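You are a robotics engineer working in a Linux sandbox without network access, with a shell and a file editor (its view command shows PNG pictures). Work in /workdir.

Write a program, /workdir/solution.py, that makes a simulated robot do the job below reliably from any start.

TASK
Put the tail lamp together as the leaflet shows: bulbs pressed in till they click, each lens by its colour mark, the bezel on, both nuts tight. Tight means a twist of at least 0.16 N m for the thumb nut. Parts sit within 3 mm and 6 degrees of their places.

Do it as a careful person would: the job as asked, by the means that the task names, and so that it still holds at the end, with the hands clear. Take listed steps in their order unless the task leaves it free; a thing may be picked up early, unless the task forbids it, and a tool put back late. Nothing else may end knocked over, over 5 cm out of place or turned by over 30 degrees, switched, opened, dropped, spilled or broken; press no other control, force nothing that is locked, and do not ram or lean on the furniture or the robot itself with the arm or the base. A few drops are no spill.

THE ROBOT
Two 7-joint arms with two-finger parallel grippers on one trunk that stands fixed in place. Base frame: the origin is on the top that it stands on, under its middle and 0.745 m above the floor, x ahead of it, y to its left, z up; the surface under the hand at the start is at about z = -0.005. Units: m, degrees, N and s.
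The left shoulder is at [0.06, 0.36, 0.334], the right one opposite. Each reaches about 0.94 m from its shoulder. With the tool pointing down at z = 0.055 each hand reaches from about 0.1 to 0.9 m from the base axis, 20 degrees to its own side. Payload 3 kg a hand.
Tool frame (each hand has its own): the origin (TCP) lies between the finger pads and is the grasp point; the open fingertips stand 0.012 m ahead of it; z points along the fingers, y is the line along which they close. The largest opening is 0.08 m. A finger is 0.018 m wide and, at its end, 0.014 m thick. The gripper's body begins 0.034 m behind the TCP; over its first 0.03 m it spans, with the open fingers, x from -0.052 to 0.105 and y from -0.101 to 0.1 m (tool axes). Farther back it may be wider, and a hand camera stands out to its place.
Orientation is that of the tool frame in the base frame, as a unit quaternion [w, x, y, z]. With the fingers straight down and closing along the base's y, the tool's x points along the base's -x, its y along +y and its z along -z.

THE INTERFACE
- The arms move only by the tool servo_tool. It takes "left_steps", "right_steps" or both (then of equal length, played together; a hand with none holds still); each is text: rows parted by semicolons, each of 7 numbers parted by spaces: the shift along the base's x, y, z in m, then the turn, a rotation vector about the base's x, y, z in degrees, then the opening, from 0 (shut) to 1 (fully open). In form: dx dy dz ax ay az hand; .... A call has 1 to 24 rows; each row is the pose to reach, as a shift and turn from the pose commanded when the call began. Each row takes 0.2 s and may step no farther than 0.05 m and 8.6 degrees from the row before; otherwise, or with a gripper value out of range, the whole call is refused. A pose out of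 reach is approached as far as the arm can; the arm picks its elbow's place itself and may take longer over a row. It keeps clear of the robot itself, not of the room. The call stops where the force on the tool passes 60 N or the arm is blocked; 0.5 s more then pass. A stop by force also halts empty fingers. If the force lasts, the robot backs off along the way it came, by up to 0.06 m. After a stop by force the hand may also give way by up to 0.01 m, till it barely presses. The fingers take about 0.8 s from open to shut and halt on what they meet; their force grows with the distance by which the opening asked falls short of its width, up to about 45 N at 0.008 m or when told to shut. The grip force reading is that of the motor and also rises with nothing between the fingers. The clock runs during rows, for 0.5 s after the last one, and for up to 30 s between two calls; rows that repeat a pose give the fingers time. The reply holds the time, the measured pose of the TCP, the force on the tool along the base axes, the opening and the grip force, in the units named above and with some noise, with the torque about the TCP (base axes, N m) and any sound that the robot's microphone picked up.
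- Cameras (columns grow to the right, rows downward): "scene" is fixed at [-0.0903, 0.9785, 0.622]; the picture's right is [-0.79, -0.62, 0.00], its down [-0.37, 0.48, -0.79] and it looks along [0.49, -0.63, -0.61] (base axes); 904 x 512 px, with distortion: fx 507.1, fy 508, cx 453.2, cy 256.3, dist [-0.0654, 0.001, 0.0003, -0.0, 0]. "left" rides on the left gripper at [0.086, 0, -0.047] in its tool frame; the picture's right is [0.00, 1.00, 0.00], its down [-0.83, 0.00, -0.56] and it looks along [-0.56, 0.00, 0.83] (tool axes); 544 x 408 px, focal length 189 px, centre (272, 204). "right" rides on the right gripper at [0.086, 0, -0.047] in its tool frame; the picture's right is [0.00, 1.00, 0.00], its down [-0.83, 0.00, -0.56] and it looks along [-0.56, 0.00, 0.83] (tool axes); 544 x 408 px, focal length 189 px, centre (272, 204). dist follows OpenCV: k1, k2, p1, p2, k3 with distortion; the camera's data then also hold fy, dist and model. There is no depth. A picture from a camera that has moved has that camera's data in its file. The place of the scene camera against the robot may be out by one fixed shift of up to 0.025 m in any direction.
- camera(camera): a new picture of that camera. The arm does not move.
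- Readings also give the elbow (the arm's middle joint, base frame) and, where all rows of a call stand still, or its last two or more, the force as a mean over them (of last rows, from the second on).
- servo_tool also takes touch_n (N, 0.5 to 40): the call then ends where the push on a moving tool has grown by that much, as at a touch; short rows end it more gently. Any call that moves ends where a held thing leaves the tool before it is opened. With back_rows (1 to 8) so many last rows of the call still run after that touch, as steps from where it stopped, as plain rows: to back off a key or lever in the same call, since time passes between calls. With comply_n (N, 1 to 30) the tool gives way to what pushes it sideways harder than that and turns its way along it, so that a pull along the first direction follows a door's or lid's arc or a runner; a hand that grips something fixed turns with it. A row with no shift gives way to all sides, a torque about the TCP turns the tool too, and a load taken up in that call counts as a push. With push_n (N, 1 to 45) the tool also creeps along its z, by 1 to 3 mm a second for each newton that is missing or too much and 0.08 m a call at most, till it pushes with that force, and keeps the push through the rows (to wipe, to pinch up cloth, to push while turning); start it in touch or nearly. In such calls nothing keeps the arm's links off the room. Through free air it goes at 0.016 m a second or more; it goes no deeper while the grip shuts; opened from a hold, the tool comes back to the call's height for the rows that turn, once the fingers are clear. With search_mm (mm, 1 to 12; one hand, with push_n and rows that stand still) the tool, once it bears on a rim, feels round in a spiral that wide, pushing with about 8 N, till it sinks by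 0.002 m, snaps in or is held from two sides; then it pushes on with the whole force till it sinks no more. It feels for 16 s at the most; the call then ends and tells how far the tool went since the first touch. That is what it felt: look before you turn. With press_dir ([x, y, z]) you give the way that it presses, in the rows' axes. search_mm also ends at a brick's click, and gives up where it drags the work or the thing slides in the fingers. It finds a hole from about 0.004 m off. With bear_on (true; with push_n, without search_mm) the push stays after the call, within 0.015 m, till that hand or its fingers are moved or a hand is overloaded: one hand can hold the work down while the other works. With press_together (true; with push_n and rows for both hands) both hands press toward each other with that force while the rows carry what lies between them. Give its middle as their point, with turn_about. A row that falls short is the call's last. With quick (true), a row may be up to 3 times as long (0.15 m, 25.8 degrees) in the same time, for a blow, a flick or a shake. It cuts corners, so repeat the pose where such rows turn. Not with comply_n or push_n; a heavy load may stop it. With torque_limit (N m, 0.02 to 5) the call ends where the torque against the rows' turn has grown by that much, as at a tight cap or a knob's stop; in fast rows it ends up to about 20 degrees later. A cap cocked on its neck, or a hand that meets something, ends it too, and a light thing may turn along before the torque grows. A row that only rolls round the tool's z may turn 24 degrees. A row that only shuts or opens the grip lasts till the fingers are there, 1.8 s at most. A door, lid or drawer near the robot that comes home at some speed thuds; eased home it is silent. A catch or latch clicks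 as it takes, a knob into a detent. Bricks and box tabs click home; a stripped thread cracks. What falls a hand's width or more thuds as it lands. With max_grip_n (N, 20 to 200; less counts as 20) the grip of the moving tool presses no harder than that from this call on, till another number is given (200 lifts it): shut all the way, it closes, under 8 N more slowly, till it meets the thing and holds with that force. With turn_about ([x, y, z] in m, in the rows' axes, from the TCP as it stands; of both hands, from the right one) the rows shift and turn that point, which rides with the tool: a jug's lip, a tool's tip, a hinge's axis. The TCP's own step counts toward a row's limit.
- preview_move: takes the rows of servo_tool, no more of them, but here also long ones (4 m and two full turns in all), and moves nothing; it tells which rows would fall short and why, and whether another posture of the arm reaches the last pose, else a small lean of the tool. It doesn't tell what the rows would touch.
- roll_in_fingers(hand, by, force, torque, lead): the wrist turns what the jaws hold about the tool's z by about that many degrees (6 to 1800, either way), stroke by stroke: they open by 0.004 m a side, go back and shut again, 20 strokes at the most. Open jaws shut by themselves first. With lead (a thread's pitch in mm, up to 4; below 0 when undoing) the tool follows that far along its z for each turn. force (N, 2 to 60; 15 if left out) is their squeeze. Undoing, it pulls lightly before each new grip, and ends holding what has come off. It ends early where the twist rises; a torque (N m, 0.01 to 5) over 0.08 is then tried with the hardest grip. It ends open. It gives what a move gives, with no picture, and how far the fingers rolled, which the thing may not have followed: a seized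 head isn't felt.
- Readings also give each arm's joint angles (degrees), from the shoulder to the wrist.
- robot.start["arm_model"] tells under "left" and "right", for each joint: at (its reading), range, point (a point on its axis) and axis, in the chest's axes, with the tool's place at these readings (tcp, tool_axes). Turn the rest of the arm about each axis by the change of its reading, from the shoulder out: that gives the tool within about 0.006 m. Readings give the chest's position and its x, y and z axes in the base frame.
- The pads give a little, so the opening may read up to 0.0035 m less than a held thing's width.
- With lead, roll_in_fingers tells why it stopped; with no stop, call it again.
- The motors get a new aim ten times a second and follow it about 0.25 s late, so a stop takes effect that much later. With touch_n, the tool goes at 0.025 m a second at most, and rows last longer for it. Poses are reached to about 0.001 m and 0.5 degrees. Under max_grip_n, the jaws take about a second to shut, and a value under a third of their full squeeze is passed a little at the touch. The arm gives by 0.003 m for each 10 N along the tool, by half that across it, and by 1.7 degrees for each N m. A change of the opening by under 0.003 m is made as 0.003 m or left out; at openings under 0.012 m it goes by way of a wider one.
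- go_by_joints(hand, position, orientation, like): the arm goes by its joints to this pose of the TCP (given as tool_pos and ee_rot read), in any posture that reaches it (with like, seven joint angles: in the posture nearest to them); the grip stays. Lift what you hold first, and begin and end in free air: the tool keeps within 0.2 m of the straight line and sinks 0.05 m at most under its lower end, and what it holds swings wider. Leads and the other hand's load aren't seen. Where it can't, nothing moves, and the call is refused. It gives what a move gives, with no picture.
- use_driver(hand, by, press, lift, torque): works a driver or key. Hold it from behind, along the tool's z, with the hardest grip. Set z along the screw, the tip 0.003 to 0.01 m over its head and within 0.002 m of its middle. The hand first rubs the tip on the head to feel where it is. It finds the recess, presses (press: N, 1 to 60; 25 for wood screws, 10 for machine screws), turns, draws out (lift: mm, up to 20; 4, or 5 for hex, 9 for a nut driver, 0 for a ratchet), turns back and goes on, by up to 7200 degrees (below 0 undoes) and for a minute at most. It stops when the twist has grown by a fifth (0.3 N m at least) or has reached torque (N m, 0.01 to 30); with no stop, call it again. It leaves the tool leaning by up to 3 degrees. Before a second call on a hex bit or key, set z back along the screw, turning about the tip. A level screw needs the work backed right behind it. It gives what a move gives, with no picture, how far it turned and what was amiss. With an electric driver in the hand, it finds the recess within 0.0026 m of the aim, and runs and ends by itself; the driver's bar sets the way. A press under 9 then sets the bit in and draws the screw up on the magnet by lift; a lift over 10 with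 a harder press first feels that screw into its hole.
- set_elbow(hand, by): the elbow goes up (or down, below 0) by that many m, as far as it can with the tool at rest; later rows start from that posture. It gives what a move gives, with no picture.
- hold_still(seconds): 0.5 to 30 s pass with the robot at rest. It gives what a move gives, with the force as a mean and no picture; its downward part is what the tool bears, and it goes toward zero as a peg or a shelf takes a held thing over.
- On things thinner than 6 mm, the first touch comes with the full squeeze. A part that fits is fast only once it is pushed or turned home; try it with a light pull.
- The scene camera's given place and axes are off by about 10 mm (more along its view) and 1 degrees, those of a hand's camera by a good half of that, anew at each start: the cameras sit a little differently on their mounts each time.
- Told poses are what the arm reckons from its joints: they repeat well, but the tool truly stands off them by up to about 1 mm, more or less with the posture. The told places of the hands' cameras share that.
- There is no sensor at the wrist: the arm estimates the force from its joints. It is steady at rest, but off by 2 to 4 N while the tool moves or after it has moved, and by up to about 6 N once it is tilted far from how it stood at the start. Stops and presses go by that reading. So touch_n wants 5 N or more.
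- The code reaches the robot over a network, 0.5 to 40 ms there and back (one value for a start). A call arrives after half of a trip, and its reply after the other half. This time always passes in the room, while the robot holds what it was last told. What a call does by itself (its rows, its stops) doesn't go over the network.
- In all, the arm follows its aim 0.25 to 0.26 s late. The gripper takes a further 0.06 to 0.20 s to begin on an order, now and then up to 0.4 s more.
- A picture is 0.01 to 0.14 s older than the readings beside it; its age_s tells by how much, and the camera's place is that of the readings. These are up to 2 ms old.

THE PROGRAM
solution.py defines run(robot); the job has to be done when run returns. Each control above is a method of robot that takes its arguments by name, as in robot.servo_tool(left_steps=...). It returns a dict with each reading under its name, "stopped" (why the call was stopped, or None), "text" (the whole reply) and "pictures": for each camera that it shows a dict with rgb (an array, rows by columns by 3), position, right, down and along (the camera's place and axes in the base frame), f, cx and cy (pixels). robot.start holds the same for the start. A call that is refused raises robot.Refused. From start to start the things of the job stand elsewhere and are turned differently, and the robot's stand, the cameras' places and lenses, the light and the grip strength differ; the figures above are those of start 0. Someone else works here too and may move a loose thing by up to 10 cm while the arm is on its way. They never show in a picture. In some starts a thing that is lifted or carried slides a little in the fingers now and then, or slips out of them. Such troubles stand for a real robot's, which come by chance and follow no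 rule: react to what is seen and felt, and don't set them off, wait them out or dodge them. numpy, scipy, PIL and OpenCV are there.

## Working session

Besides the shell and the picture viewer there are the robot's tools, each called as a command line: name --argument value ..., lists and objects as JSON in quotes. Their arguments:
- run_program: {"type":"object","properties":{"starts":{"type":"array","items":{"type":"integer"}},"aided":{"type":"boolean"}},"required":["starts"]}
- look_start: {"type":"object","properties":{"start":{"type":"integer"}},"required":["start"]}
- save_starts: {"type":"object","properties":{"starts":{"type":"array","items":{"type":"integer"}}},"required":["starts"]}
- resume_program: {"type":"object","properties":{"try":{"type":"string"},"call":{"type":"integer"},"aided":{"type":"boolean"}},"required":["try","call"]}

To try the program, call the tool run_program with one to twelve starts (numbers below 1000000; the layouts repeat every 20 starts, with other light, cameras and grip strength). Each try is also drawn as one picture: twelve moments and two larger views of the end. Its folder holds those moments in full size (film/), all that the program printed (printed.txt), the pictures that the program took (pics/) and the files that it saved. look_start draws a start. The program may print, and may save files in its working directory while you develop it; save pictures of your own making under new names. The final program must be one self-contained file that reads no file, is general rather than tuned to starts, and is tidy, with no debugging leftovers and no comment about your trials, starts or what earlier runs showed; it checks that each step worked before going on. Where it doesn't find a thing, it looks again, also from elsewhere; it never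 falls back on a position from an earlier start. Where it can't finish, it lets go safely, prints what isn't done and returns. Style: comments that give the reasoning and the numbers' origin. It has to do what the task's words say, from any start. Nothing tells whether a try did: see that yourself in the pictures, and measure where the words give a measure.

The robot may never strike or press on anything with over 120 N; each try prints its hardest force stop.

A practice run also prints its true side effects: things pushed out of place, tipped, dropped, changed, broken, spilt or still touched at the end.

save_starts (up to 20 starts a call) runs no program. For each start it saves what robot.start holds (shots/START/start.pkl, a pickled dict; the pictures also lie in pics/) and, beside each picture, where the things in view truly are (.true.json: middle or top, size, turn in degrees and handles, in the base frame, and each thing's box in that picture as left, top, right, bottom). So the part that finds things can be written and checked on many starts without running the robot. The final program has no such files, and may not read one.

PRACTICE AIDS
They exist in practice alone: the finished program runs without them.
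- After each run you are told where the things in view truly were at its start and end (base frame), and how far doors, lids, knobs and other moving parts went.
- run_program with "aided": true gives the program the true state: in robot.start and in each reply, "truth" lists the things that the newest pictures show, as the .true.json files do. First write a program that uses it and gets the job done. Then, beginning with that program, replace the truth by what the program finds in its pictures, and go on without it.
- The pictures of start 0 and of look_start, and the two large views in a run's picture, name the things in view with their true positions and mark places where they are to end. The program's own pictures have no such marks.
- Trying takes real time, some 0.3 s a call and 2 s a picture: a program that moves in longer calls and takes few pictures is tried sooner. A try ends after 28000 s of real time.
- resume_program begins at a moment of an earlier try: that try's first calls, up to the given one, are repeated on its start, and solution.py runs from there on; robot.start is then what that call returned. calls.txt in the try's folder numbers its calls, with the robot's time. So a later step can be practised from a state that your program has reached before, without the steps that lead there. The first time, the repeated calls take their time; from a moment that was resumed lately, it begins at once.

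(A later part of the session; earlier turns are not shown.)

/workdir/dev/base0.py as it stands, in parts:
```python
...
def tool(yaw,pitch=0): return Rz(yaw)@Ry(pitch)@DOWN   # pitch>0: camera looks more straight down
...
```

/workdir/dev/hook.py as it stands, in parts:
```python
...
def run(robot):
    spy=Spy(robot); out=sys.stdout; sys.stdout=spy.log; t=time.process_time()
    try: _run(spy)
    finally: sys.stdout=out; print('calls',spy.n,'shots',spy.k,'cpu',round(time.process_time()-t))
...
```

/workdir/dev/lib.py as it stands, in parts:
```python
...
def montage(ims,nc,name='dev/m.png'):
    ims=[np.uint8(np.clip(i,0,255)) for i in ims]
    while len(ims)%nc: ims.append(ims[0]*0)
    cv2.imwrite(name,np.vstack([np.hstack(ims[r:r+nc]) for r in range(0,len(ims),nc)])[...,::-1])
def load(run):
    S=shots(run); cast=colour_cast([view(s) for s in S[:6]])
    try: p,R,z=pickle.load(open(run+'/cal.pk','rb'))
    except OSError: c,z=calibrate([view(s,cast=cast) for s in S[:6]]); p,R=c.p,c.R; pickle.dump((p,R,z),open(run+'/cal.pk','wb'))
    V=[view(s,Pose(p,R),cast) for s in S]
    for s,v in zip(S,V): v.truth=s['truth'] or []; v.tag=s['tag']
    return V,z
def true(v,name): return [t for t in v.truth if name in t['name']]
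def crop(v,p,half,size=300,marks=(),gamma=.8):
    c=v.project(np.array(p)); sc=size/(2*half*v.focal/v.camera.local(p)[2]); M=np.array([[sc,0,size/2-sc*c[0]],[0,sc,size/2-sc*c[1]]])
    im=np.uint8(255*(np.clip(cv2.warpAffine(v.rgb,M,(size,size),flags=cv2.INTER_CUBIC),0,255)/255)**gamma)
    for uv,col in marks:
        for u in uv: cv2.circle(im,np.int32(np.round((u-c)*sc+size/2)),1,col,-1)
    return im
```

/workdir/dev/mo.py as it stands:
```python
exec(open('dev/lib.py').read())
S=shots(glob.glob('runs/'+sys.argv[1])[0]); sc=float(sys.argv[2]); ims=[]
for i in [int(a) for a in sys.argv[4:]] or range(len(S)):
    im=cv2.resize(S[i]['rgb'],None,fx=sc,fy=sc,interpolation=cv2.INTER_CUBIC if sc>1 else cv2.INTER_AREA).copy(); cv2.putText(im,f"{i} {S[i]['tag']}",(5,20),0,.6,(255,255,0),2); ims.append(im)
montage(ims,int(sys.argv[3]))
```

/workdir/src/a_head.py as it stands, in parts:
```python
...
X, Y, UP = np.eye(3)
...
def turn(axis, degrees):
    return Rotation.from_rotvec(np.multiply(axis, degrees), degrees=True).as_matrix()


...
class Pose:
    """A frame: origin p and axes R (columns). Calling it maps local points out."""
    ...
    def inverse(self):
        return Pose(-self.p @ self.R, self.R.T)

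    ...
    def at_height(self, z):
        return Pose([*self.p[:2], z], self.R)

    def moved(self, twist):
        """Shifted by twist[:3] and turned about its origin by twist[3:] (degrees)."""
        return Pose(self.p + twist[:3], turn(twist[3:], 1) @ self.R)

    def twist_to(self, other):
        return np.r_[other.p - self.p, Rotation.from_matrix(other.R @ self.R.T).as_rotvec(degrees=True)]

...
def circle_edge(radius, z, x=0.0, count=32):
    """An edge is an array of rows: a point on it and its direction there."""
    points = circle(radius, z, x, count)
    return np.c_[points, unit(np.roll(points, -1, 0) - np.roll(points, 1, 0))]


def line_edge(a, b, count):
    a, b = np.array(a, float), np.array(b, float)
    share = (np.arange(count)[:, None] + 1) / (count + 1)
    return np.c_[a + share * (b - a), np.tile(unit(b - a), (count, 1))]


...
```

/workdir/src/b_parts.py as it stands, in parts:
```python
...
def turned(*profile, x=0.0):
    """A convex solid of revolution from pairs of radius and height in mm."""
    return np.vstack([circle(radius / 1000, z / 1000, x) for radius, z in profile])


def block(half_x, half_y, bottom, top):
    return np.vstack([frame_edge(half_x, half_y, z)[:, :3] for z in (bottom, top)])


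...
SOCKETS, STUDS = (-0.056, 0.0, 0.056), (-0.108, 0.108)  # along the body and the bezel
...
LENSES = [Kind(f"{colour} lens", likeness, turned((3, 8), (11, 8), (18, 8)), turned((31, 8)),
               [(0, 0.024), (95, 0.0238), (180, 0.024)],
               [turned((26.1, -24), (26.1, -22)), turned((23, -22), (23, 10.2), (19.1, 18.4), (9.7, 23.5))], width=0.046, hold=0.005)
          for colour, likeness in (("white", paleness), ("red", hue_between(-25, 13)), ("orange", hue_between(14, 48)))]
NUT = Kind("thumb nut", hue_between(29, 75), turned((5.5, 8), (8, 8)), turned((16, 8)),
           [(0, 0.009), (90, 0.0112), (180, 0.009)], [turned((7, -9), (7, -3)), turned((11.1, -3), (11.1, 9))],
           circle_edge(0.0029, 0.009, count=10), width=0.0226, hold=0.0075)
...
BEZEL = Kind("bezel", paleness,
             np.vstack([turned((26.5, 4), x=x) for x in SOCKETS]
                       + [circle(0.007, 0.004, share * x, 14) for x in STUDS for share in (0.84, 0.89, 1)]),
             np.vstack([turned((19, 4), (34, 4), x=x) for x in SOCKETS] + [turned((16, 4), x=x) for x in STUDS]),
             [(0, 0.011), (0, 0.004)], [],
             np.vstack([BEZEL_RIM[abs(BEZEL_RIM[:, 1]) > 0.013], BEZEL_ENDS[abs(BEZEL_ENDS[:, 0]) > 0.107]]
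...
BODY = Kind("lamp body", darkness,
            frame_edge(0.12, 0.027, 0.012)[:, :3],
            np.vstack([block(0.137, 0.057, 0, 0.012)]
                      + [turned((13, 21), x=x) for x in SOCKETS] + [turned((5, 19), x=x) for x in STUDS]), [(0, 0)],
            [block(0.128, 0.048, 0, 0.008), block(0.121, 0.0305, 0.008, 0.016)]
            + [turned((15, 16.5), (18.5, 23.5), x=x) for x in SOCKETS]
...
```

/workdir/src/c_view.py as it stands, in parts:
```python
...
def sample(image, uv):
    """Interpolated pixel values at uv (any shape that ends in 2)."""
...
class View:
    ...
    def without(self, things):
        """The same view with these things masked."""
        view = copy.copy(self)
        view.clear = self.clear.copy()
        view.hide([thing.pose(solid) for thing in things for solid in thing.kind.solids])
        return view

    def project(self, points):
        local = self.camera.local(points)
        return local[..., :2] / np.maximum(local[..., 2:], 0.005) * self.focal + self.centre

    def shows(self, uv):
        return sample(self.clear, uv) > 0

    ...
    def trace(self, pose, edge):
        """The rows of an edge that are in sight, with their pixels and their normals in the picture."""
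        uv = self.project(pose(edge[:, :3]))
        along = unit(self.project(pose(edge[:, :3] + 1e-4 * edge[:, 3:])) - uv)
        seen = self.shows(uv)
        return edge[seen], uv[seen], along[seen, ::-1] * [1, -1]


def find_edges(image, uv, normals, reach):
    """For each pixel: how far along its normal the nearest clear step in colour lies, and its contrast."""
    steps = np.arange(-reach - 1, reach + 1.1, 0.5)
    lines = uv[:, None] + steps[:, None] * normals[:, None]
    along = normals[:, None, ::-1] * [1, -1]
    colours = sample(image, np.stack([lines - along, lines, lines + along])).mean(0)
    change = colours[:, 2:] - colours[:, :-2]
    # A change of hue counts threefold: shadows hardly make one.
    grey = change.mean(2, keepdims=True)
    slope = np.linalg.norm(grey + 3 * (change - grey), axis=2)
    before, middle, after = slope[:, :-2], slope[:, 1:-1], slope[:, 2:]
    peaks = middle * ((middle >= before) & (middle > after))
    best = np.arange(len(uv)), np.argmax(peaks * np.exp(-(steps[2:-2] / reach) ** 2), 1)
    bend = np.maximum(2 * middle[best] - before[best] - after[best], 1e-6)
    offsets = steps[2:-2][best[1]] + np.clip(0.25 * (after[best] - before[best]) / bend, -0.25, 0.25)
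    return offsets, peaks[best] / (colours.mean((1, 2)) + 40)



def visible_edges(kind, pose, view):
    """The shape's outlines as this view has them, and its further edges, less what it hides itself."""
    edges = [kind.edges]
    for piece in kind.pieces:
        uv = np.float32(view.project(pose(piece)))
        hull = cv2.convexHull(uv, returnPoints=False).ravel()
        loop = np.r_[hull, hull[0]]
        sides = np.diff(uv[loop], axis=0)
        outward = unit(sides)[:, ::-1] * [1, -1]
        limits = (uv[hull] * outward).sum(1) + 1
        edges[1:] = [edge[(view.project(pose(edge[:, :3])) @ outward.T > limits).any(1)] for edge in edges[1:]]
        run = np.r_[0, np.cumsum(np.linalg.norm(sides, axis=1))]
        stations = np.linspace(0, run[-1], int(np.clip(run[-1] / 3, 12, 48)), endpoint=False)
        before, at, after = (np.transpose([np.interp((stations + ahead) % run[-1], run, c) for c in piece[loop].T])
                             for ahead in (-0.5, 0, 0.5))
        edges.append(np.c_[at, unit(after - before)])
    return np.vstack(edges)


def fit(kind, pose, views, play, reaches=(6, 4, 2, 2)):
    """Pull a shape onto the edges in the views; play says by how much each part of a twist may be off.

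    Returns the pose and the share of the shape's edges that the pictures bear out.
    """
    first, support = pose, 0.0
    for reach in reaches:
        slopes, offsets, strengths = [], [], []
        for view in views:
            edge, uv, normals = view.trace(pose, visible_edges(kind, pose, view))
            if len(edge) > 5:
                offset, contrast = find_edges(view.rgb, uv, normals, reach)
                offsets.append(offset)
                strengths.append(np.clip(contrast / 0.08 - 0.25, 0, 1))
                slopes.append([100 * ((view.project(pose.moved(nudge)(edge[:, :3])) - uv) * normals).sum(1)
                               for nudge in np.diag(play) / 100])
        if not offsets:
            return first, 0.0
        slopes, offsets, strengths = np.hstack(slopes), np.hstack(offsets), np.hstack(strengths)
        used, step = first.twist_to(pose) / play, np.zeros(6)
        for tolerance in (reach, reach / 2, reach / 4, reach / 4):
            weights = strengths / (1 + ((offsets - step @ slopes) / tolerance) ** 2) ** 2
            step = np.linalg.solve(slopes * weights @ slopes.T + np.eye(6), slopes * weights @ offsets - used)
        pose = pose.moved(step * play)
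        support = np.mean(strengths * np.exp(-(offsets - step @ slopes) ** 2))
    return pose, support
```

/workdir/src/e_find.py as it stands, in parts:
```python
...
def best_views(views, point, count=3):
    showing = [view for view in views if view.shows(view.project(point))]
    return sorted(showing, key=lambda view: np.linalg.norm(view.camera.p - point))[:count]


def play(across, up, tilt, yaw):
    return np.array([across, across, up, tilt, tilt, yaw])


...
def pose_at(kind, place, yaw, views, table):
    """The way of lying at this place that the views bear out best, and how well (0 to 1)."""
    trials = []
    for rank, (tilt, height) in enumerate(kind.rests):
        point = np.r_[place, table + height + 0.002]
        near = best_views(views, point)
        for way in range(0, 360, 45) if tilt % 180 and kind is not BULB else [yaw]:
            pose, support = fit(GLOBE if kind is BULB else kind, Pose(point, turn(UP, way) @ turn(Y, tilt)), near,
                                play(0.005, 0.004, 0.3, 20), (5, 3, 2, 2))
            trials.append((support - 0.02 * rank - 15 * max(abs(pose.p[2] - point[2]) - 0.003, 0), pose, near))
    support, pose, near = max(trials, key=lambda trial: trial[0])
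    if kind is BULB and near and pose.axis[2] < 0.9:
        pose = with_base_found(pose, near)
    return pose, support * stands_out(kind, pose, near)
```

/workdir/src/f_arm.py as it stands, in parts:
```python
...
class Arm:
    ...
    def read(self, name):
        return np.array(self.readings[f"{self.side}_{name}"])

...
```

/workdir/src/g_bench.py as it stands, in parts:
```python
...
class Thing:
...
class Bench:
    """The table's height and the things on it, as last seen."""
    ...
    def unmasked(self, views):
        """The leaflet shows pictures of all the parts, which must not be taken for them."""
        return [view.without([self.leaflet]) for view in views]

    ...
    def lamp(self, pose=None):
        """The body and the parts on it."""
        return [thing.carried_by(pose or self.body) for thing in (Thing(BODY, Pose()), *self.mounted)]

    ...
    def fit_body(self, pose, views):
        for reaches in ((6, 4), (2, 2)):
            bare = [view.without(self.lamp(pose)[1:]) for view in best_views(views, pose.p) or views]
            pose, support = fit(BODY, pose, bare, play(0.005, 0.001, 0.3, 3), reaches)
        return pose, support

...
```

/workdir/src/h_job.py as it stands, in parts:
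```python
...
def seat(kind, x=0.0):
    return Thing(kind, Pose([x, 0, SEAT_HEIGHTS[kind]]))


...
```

```bash
cd /workdir && awk '/== thumb/{f=1} f' runs/015_start5/log.txt | awk '/short/{f=1} f' | head -16 | cut -c1-230; grep -B4 "short" runs/015_start5/log.txt | grep "touch" | cut -c1-300
```

```text
  short 11.4 off [ 0.9 -0.1]
#496 shot 133
#497 t706.2 servo l left_s=5x[0 0 -0.0003 0 0 -48 0] torque=0.25 -> [0.4027 0.2332 0.0493] F[1.6 1.0 3.1] Tz-0.04 g0.0229/31.5 q[22 12 -1 158 8 14 -170]  
#498 t707.7 servo l left_s=1x[0 0 0 0 0 0 0.38] max_gr=200 -> [0.4028 0.2332 0.0493] F[1.5 0.8 2.8] Tz-0.03 g0.0308/0.0 q[22 12 -1 158 8 14 -169]  
#499 t709.3 servo l left_s=5x[0 0 0 0 -0 96 0.38] -> [0.4027 0.2331 0.0489] F[1.8 1.5 2.5] Tz-0.22 g0.0308/0.0 q[35 13 -7 159 40 7 -98]  
#500 t710.4 servo l left_s=1x[0 0 0 0 0 0 0] max_gr=200 -> [0.4027 0.2332 0.0488] F[1.9 1.6 2.6] Tz-0.19 g0.0/24.8 q[34 13 -7 159 40 7 -98]  
#501 t712.6 servo l left_s=8x[0 0 -0.0003 -0 -0 -96 0] torque=0.25 -> [0.4029 0.2329 0.0489] F[1.9 1.6 0.7] Tz-0.08 g0.0/25.3 q[22 12 -1 158 7 13 -169]  
#502 t713.7 servo l left_s=1x[0 0 0 0 0 0 0.38] max_gr=200 -> [0.4029 0.2329 0.0489] F[1.7 1.4 0.9] Tz-0.06 g0.031/0.1 q[22 12 -1 158 7 13 -169]  
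#503 t715.2 servo l left_s=5x[0 0 0 0 0 96 0.38] -> [0.402 0.2326 0.0487] F[2.6 -0.2 2.1] Tz-0.12 g0.031/0.0 q[33 13 -6 159 40 7 -98]  
#504 t716.4 servo l left_s=1x[0 0 0 0 0 0 0] max_gr=200 -> [0.4021 0.2327 0.0487] F[2.3 0.1 2.2] Tz-0.13 g0.0/24.5 q[33 13 -6 159 40 7 -99]  
#505 t718.5 servo l left_s=8x[0 0 -0.0003 -0 -0 -96 0] torque=0.25 -> [0.4028 0.2333 0.0484] F[2.2 0.6 2.3] Tz-0.16 g0.0/25.1 q[24 12 -2 158 10 14 -171]  
#506 t719.6 servo l left_s=1x[0 0 0 0 0 0 0.38] max_gr=200 -> [0.4027 0.2332 0.0484] F[2.3 0.2 1.8] Tz-0.25 g0.031/0.0 q[24 12 -2 158 10 14 -171]  
#507 t721.3 servo l left_s=5x[0 0 0 0 0 96 0.38] -> [0.4028 0.2335 0.0488] F[1.6 0.4 2.1] Tz-0.05 g0.031/0.0 q[35 13 -8 159 42 8 -100]  
#508 t722.4 servo l left_s=1x[0 0 0 0 0 0 0] max_gr=200 -> [0.4027 0.2332 0.0487] F[1.6 0.3 1.9] Tz0.01 g0.0/25.3 q[35 13 -8 159 42 8 -100]  
#509 t724.5 servo l left_s=8x[0 0 -0.0003 -0 -0 -96 0] torque=0.25 -> [0.4023 0.2328 0.048] F[1.0 0.5 1.6] Tz-0.22 g0.0/25.5 q[24 12 -2 158 9 14 -170]  
#510 t725.7 servo l left_s=1x[0 0 0 0 0 0 0.38] max_gr=200 -> [0.4024 0.2328 0.048] F[1.0 0.6 1.4] Tz-0.26 g0.031/0.1 q[24 12 -2 158 10 14 -170]  
#428 t625.5 servo l left_s=17x[0 0 -0.051 0 0 0 0] touch_=6 -> [0.2873 0.1147 0.0442] F[0.5 -0.3 1.0] Tz-0.06 g0.0444/32.3 q[53 10 -4 164 12 10 -97] stopped in row 17 (left hand): the force on the tool changed 
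#461 t666.4 servo l left_s=18x[0 0 -0.054 0 0 0 0] touch_=6 -> [0.3289 0.1583 0.024] F[1.2 1.8 3.4] Tz-0.15 g0.0583/31.5 q[42 16 -2 164 13 1 -107] stopped in row 18 (left hand): the force on the tool changed 
#494 t703.6 servo l left_s=8x[0 0 -0.021 0 0 0 0] touch_=6 -> [0.4034 0.233 0.0493] F[1.3 0.0 1.6] Tz-0.06 g0.0229/32.3 q[29 12 -5 159 26 11 -136] stopped in row 4 (left hand): the force on the tool changed  
#616 t882.3 servo l left_s=7x[0 0 -0.021 0 0 0 0] touch_=6 -> [0.2518 0.0804 0.0533] F[3.0 0.1 3.0] Tz-0.17 g0.0222/31.8 q[40 9 16 166 12 5 -91] stopped in row 4 (left hand): the force on the tool changed  
```

```bash
cd /workdir && grep -n -A14 "== orange\|== white" runs/015_start5/log.txt | grep "shot\|sight\|==" | head -12; grep -A16 "== white" runs/015_start5/log.txt | grep "shot"; python dev/mo.py '015_start5' 0.75 4 6 7 14 72 114 115 117 119 125 131 132 133
```

```text
312:== orange lens
316-#263 shot 71
317-  sight orange lens []
321-#267 shot 72
323-#270 shot 73
325-#273 shot 74
340:== orange lens
344-#286 shot 78
345-  sight orange lens []
349-#290 shot 79
351-#293 shot 80
353-#296 shot 81
#407 shot 114
#412 shot 115
```

View /workdir/dev/m.png

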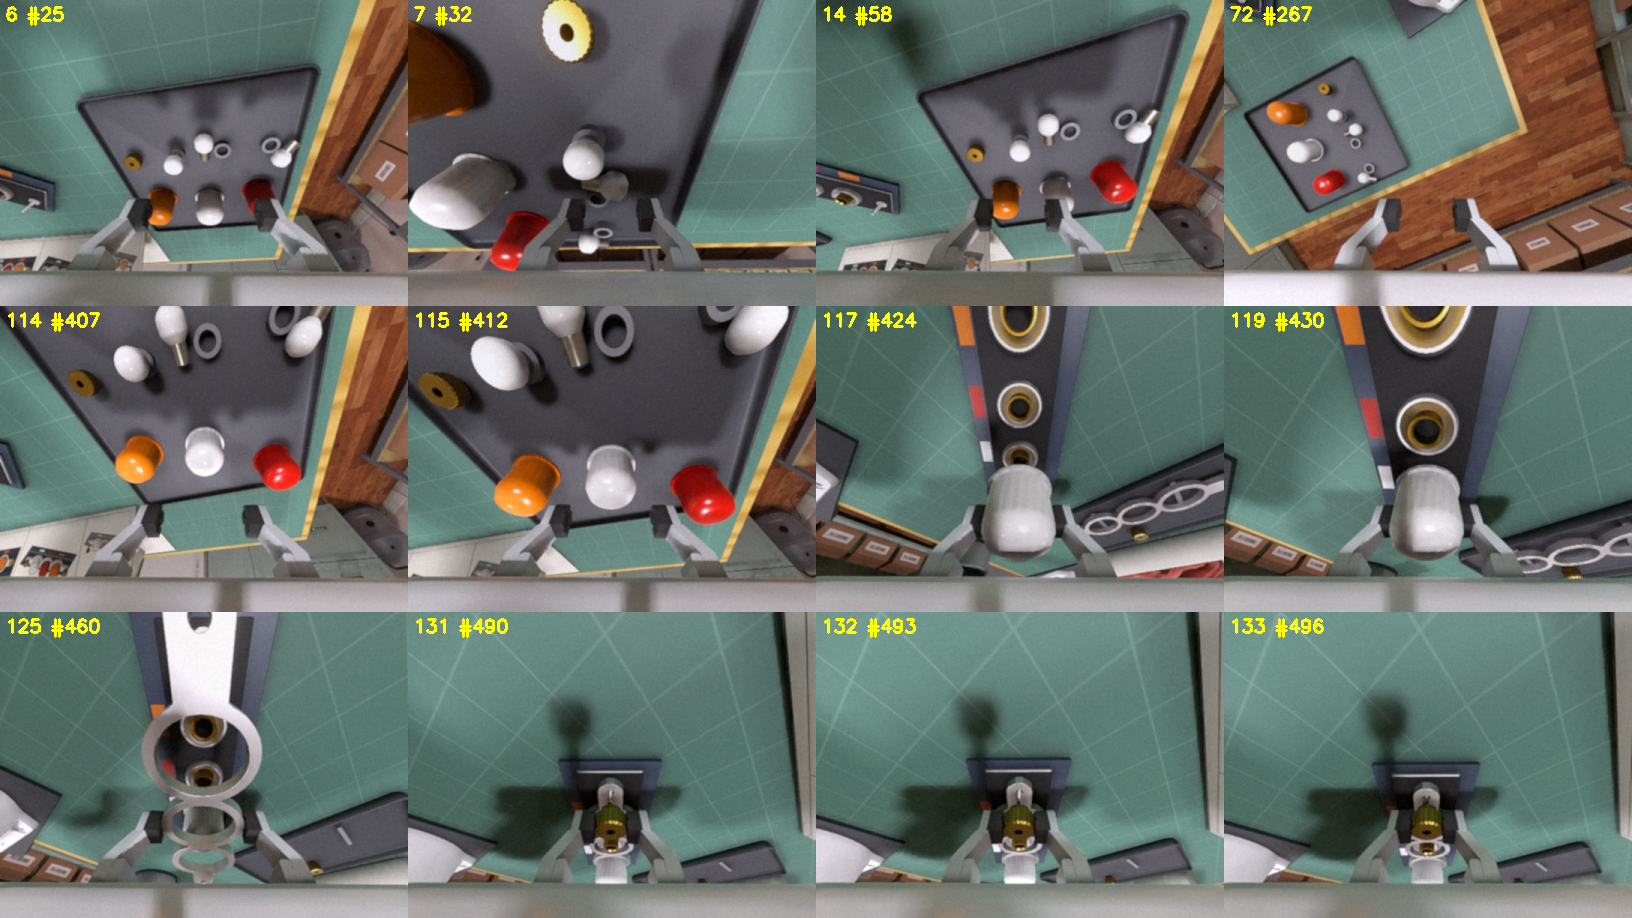

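```bash
cd /workdir && cat > /tmp/t.py <<'E'
exec(open('dev/lib.py').read())
import io,contextlib
V,z=load('runs/015_start5')
with contextlib.redirect_stdout(io.StringIO()): b=Bench(z,V[:6])
ims=[]
v=b.unmasked([V[71]])[0]; ims.append(cv2.resize(v.rgb*(.4+.6*v.clear[...,None]),(500,500)))
b.mounted=[seat(LENSES[0],.056),seat(BEZEL)]
for i,x in((130,-.108),(131,-.108),(132,-.108),(138,.108),(139,.108)):
    v=V[i].without([Thing(NUT,V[i].tool*Pose([0,0,.008],turn(Y,180)))]); p,s=b.fit_body(b.body,[v]); w=v.without(b.lamp(p)[1:])
    e,uv,n=w.trace(p,visible_edges(BODY,p,w)); print(i,s,len(e),p([x,0,0]))
    ims.append(crop(v,p([x,0,.03]),.045,500,[(uv,(255,0,0))]))
montage(ims,3)
E
python /tmp/t.py
```

```text
130 0.7286017943087305 79 [ 0.404  0.234 -0.005]
131 0.6364168198179448 47 [ 0.403  0.234 -0.005]
132 0.6152128622291853 50 [ 0.403  0.234 -0.005]
138 0.7226886167868207 74 [ 0.252  0.079 -0.005]
139 0.6974704582818336 65 [ 0.253  0.079 -0.005]
```

View /workdir/dev/m.png

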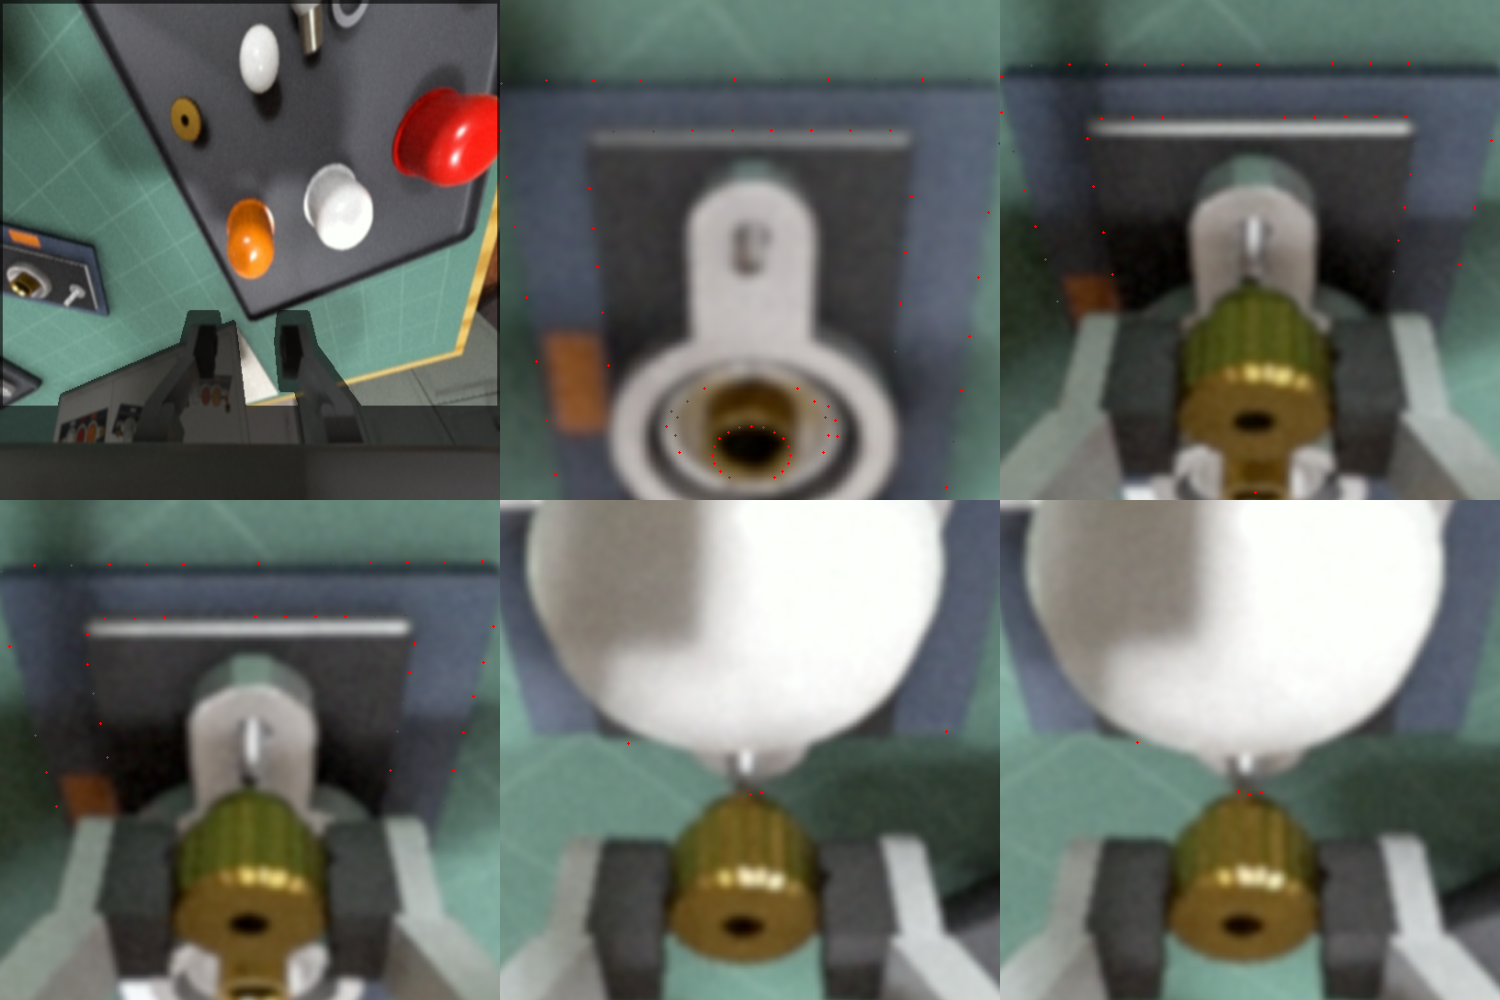

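```bash
cd /workdir && cat > /tmp/t.py <<'E'
exec(open('dev/lib.py').read())
ims=[]; D=[]
for r in sorted(glob.glob('runs/014*')):
    V,z=load(r); t=true(V[6],'body')[0]; p=Pose([*t['centre'][:2],z],turn(UP,t['yaw']))
    vs=[V[6],V[7]]+best_views(V[:6],p.p,2)
    p,s=fit(BODY,p,vs,play(.005,.001,.3,3)); D.append((vs,p,z)); print(r,s,(p.p[2]-z)*1e3,(p.p-t['centre'])*1e3)
    v=V[7]; x=min((-.112,.112),key=lambda x:np.linalg.norm(p([x,0,0])-v.camera.p) if v.shows(v.project(p([x*1.15,0,0]))) else 9)
    if len(ims)<8:
        e,uv,n=v.trace(p,visible_edges(BODY,p,v)); ims.append(crop(v,p([x,0,.015]),.07,450,[(uv,(255,0,0))],.6))
montage(ims,4)
E
python /tmp/t.py
```

```text
runs/014_start100 0.6240404385813412 -0.23781145719355828 [  0.01   -0.571 -19.034]
runs/014_start101 0.6903097965893497 -0.054782842918134345 [  0.184   0.062 -19.404]
runs/014_start102 0.7615984834459616 -1.04357837928072 [  0.296  -0.589 -19.881]
runs/014_start103 0.5193020718504162 0.9695198500381309 [ -2.029   0.712 -17.998]
runs/014_start104 0.7821695168946958 -0.17204972691814685 [  0.464  -0.052 -19.4  ]
runs/014_start105 0.7917839040956747 -0.19063338289033832 [  0.265   0.202 -19.4  ]
runs/014_start106 0.7784623094010785 -0.43940585288384115 [  0.399   0.252 -19.914]
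runs/014_start107 0.7316622973732786 0.1268581892684478 [  0.799   0.79  -20.091]
runs/014_start108 0.699628356591446 -0.6171331796946989 [  1.449  -0.22  -19.506]
runs/014_start109 0.7742408291480537 -0.20289200351864034 [  0.371  -0.286 -18.943]
```

View /workdir/dev/m.png

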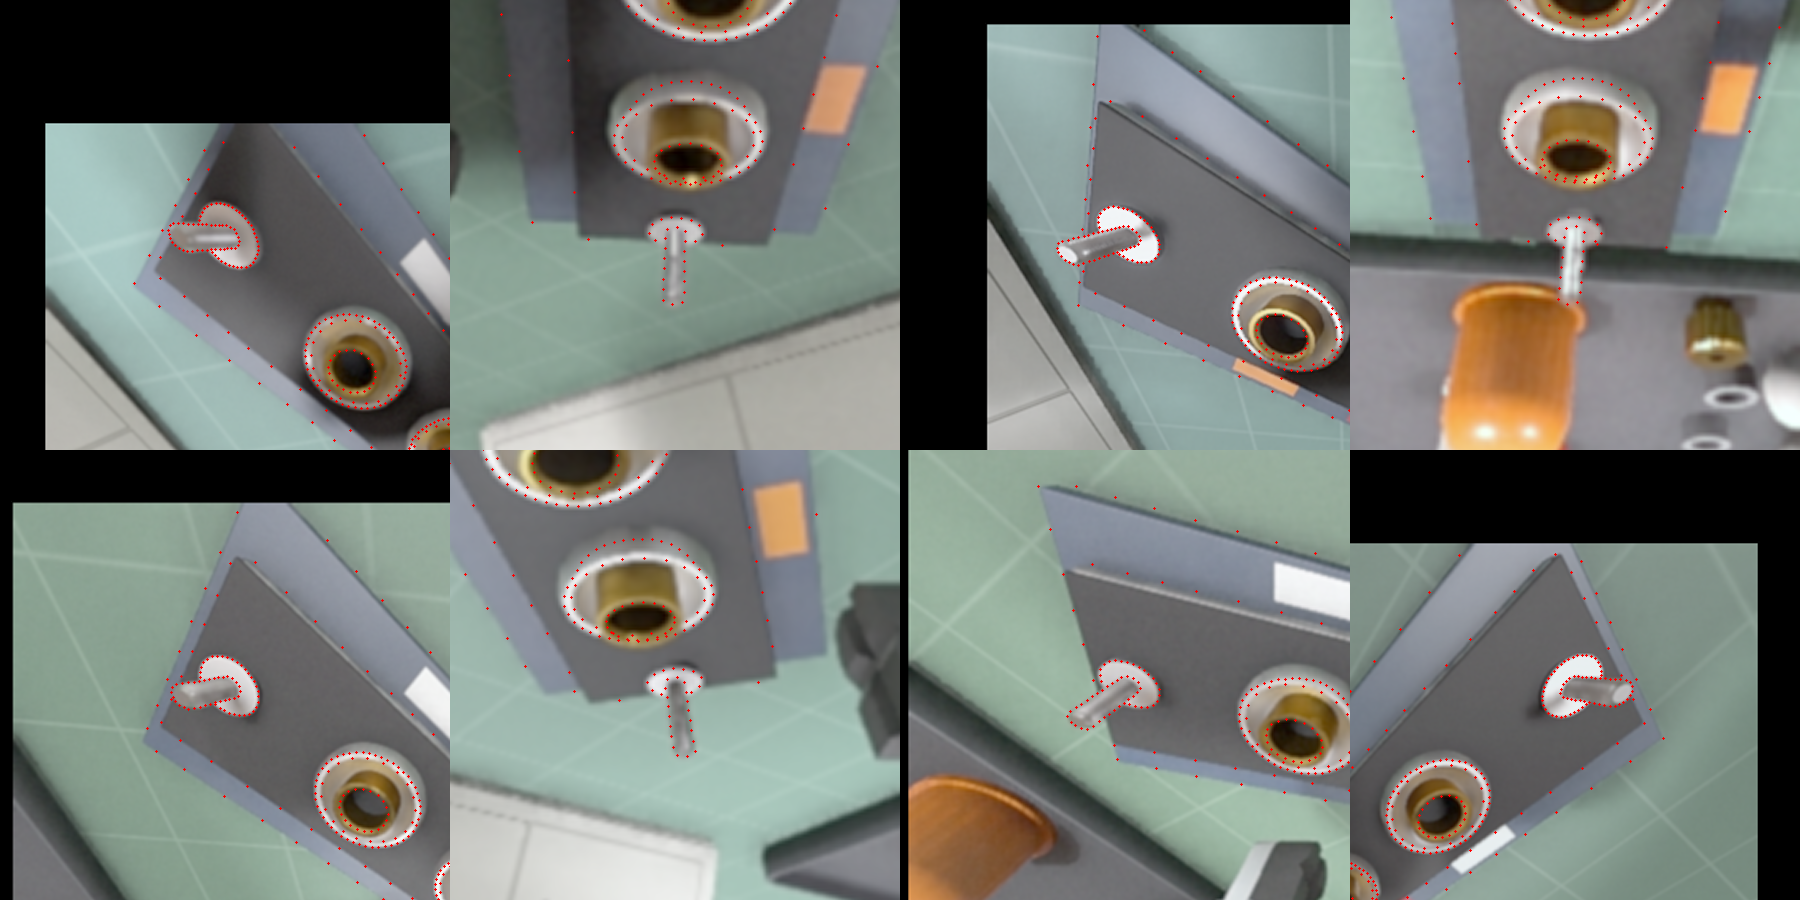

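```bash
cd /workdir && python - <<'E'
s=open('src/c_view.py').read()
a=s.index('def find_edges'); b=s.index('def visible_edges')
s=s[:a]+'''def colour_steps(image, uv, normals, reach):
    """Along each pixel's normal, every half pixel: the contrast of a step in colour there, and its exact offset."""
    steps = np.arange(-reach - 1, reach + 1.1, 0.5)
    lines = uv[:, None] + steps[:, None] * normals[:, None]
    along = normals[:, None, ::-1] * [1, -1]
    colours = sample(image, np.stack([lines - along, lines, lines + along])).mean(0)
    change = colours[:, 2:] - colours[:, :-2]
    # A change of hue counts threefold: shadows hardly make one.
    grey = change.mean(2, keepdims=True)
    slope = np.linalg.norm(grey + 3 * (change - grey), axis=2) / (colours.mean((1, 2))[:, None] + 40)
    before, middle, after = slope[:, :-2], slope[:, 1:-1], slope[:, 2:]
    to_crest = 0.25 * (after - before) / np.maximum(2 * middle - before - after, 1e-9)
    return middle * ((middle >= before) & (middle > after)), steps[2:-2] + np.clip(to_crest, -0.25, 0.25)


def clarity(contrast):
    """From 0 for the pictures' grain to 1 for a plain edge."""
    return np.clip(contrast / 0.08 - 0.25, 0, 1)


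def find_edges(image, uv, normals, reach):
    """For each pixel: how far along its normal the nearest clear step in colour lies, and its clarity."""
    contrasts, offsets = colour_steps(image, uv, normals, reach)
    best = np.arange(len(uv)), np.argmax(contrasts * np.exp(-(offsets / reach) ** 2), 1)
    return offsets[best], clarity(contrasts[best])


'''+s[b:]
s=s.replace("int(np.clip(run[-1] / 3, 12, 48))","int(np.clip(4 * np.sqrt(run[-1]), 12, 150))")
a=s.index('def fit(')
s=s[:a]+'''def probe(kind, pose, views, play, measure, reach):
    """Measure across the shape's edges in all views. First comes how far each part of the play moves each edge."""
    found = []
    for view in views:
        edge, uv, normals = view.trace(pose, visible_edges(kind, pose, view))
        if len(edge) > 5:
            slopes = [100 * ((view.project(pose.moved(nudge)(edge[:, :3])) - uv) * normals).sum(1)
                      for nudge in np.diag(play) / 100]
            found.append((np.transpose(slopes), *measure(view.rgb, uv, normals, reach)))
    return [np.concatenate(column) for column in zip(*found)] or (np.zeros((1, 6)), np.zeros(1), np.zeros(1))


SCATTER = np.random.default_rng(0).normal(size=(400, 6)) * np.linspace(0, 1, 400)[:, None] ** 0.25


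def fit(kind, pose, views, play, reach=8):
    """Pull a shape onto the edges in the views; play says by how much each part of a twist may be off.

    Returns the pose and the share of the shape's edges that the pictures bear out.
    """
    first, step = pose, np.zeros(6)
    # A search over the whole play comes first, or the shape may lock on to a neighbouring edge.
    slopes, contrasts, _ = probe(kind, pose, views, play, colour_steps, reach)
    if not slopes.any():
        return pose, 0.0
    rewards = np.pad(ndimage.gaussian_filter1d(clarity(contrasts), 2, mode="constant"), ((0, 0), (1, 1)))
    for spread in (0.8, 0.3, 0.1):
        trials = step + spread * SCATTER
        cells = np.int32(np.clip(2 * (trials @ slopes.T + reach) + 1.5, 0, 4 * reach + 2))
        step = trials[np.argmax(rewards[np.arange(len(slopes)), cells].mean(1) - 0.002 * (trials ** 2).sum(1))]
    for reach in (2, 1.5, 1.5):
        pose = pose.moved(step * play)
        slopes, offsets, strengths = probe(kind, pose, views, play, find_edges, reach)
        used, step = first.twist_to(pose) / play, np.zeros(6)
        for tolerance in (2, 1, 1):
            weights = strengths / (1 + ((offsets - slopes @ step) / tolerance) ** 2) ** 2
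            step = np.linalg.solve(slopes.T * weights @ slopes + np.eye(6), slopes.T * weights @ offsets - used)
    return pose.moved(step * play), np.mean(strengths * np.exp(-(offsets - slopes @ step) ** 2))
'''
open('src/c_view.py','w').write(s)
s=open('src/e_find.py').read()
s=s.replace("play(0.005, 0.004, 0.3, 20), (5, 3, 2, 2))","play(0.004, 0.003, 0.3, 20 if kind.is_round else 2))")
open('src/e_find.py','w').write(s)
s=open('src/g_bench.py').read()
s=s.replace("for reaches in ((6, 4), (2, 2)):","for slack in (1, 0.3):").replace("play(0.005, 0.001, 0.3, 3), reaches)","play(0.003, 0.0003, 0.1, 1.5) * slack)")
open('src/g_bench.py','w').write(s)
E
cat > dev/calbody.py <<'E'
exec(open('dev/lib.py').read())
D=[]
for r in sorted(glob.glob('runs/014*')):
    V,z=load(r); t=true(V[6],'body')[0]; p=Pose([*t['centre'][:2],z],turn(UP,t['yaw'])); D.append([[V[6],V[7]]+best_views(V[:6],p.p,2),p,z])
P=dict(bx=128,by=48,bz=8,gx=121,gy=30.5,g0=8,g1=16,c1=18.5,cz=23.5,ri=16.5,riz=23,h=8.2,hz=29,w=8.2,wz=19,s=2.9,sz=37.5,mx=13,my=5,mc=40,mz=8.3)
def make(P):
    g=type('g',(),P)
    return replace(BODY,pieces=[block(g.bx/1e3,g.by/1e3,0,g.bz/1e3),block(g.gx/1e3,g.gy/1e3,g.g0/1e3,g.g1/1e3)]+[turned((g.c1,g.cz),x=x) for x in SOCKETS]+[turned((g.w,g.wz),x=x) for x in STUDS]+[turned((g.s,19),(g.s,g.sz),x=x) for x in STUDS],
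      edges=np.vstack([circle_edge(r/1e3,z/1e3,x,20) for x in SOCKETS for r,z in((g.h,g.hz),(g.ri,g.riz))]+[line_edge((x+s*g.mx/1e3,-(g.mc-g.my)/1e3,g.mz/1e3),(x+s*g.mx/1e3,-(g.mc+g.my)/1e3,g.mz/1e3),5) for x in SOCKETS for s in(-1,1)]+[line_edge((x-.011,-(g.mc+s*g.my)/1e3,g.mz/1e3),(x+.011,-(g.mc+s*g.my)/1e3,g.mz/1e3),5) for x in SOCKETS for s in(-1,1)]))
from scipy.spatial import cKDTree
for it in range(4):
    K=make(P); Ks=[make({**P,k:P[k]+.1}) for k in P]; A=[];B=[];W=[];S=[]
    for j,d in enumerate(D):
        d[1],s=fit(K,d[1].at_height(d[2]),d[0],play(.002,.0003,.1,1)); S.append(s); p=d[1]
        for v in d[0]:
            e,uv,n=v.trace(p,visible_edges(K,p,v)); o,c=find_edges(v.rgb,uv,n,3 if it<2 else 2); J=[]
            for k in Ks:
                u2=v.project(p(visible_edges(k,p,v)[:,:3])); dd,i=cKDTree(u2).query(uv); J.append(np.where(dd<1,((u2[i]-uv)*n).sum(1)*10,0))
            JP=np.zeros((len(uv),6*len(D))); JP[:,6*j:6*j+6]=np.transpose([100*((v.project(p.moved(nd)(e[:,:3]))-uv)*n).sum(1) for nd in np.diag(play(.002,.00005,.05,1))/100])
            A.append(np.c_[np.transpose(J),JP]);B.append(o);W.append(c/(1+(o/(2 if it<2 else 1))**2)**2)
    A=np.vstack(A);B=np.hstack(B);W=np.hstack(W); x=np.linalg.solve(A.T*W@A+np.eye(A.shape[1])*2,A.T*W@B)
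    P={k:round(float(P[k]+x[i]),2) for i,k in enumerate(P)}; print(np.round(S,2),P)
print([((d[1].p[2]-d[2])*1e3).round(1) for d in D])
E
python dev/calbody.py
```

```text
[0.62 0.71 0.77 0.54 0.78 0.79 0.75 0.72 0.71 0.77] {'bx': 127.89, 'by': 47.73, 'bz': 7.75, 'gx': 120.96, 'gy': 30.47, 'g0': 8.68, 'g1': 15.88, 'c1': 18.62, 'cz': 23.62, 'ri': 16.71, 'riz': 23.15, 'h': 8.0, 'hz': 28.74, 'w': 8.21, 'wz': 19.28, 's': 2.83, 'sz': 37.37, 'mx': 14.05, 'my': 5.58, 'mc': 39.6, 'mz': 8.63}
[0.69 0.77 0.81 0.58 0.85 0.82 0.82 0.77 0.75 0.82] {'bx': 127.84, 'by': 47.68, 'bz': 7.8, 'gx': 120.98, 'gy': 30.47, 'g0': 9.38, 'g1': 15.79, 'c1': 18.66, 'cz': 23.64, 'ri': 16.83, 'riz': 23.22, 'h': 7.83, 'hz': 28.35, 'w': 8.2, 'wz': 19.3, 's': 2.8, 'sz': 37.33, 'mx': 14.18, 'my': 5.65, 'mc': 39.53, 'mz': 8.55}
[0.7  0.78 0.82 0.59 0.84 0.82 0.81 0.77 0.76 0.82] {'bx': 127.83, 'by': 47.72, 'bz': 7.92, 'gx': 121.0, 'gy': 30.49, 'g0': 9.37, 'g1': 15.73, 'c1': 18.67, 'cz': 23.58, 'ri': 16.65, 'riz': 23.19, 'h': 7.73, 'hz': 28.14, 'w': 8.2, 'wz': 19.32, 's': 2.79, 'sz': 37.37, 'mx': 14.19, 'my': 5.67, 'mc': 39.5, 'mz': 8.54}
[0.72 0.79 0.83 0.61 0.85 0.84 0.83 0.78 0.77 0.83] {'bx': 127.82, 'by': 47.74, 'bz': 7.96, 'gx': 121.02, 'gy': 30.51, 'g0': 9.5, 'g1': 15.68, 'c1': 18.67, 'cz': 23.53, 'ri': 16.55, 'riz': 23.19, 'h': 7.69, 'hz': 27.99, 'w': 8.2, 'wz': 19.31, 's': 2.79, 'sz': 37.38, 'mx': 14.18, 'my': 5.67, 'mc': 39.51, 'mz': 8.52}
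[np.float64(-0.6), np.float64(-0.3), np.float64(-1.0), np.float64(0.3), np.float64(-0.3), np.float64(-0.4), np.float64(-0.5), np.float64(0.0), np.float64(-0.7), np.float64(-0.3)]
```

```bash
cd /workdir && cat >> dev/calbody.py <<'E'
ims=[]
for j in(3,0,1):
    vs,p,z=D[j]
    for v in vs:
        q,s=fit(K,p,[v],play(.003,.0003,.1,1.5)); print(j,round(s,2),(p.twist_to(q)*[1e3,1e3,1e3,1,1,1]).round(1), (v.tool.inverse()*v.told).p*1e3)
        if j==3 and len(ims)<2:
            e,uv,n=v.trace(q,visible_edges(K,q,v)); ims.append(crop(v,q([0.02,0,.015]),.1,900,[(uv,(255,0,0))],.6))
montage(ims,2)
E
python dev/calbody.py | tail -12
```

```text
3 0.84 [-0.3 -0.  -0.1 -0.  -0.   0. ] [ 86.105   0.425 -46.773]
3 0.78 [ 0.1  0.1  0.  -0.   0.   0.1] [ 86.209   0.589 -46.7  ]
3 0.84 [ 2.6 -2.5  0.  -0.  -0.  -0. ] [ 86.231   0.774 -46.493]
3 0.83 [ 1.  -2.8 -0.2 -0.1 -0.  -0. ] [ 86.032   0.723 -46.605]
0 0.75 [ 0.1  0.1 -0.1 -0.   0.  -0. ] [ 86.092   0.452 -46.587]
0 0.75 [-0.1 -0.   0.   0.  -0.   0. ] [ 86.316   0.626 -46.687]
0 0.69 [ 0.3 -0.2 -0.  -0.  -0.   0.1] [ 86.212   0.482 -46.982]
0 0.69 [-0.1 -0.3  0.2  0.   0.  -0.1] [ 86.065   0.701 -46.872]
1 0.82 [-0.1 -0.3  0.2 -0.   0.1  0. ] [ 85.981   0.922 -46.566]
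1 0.82 [-0.2  0.2  0.2 -0.   0.  -0. ] [ 86.159   0.731 -46.878]
1 0.79 [ 0.1  0.1 -0.  -0.   0.  -0. ] [ 86.1     0.796 -46.339]
1 0.83 [ 0.2  0.  -0.2  0.  -0.  -0. ] [ 86.063   0.563 -46.641]
```

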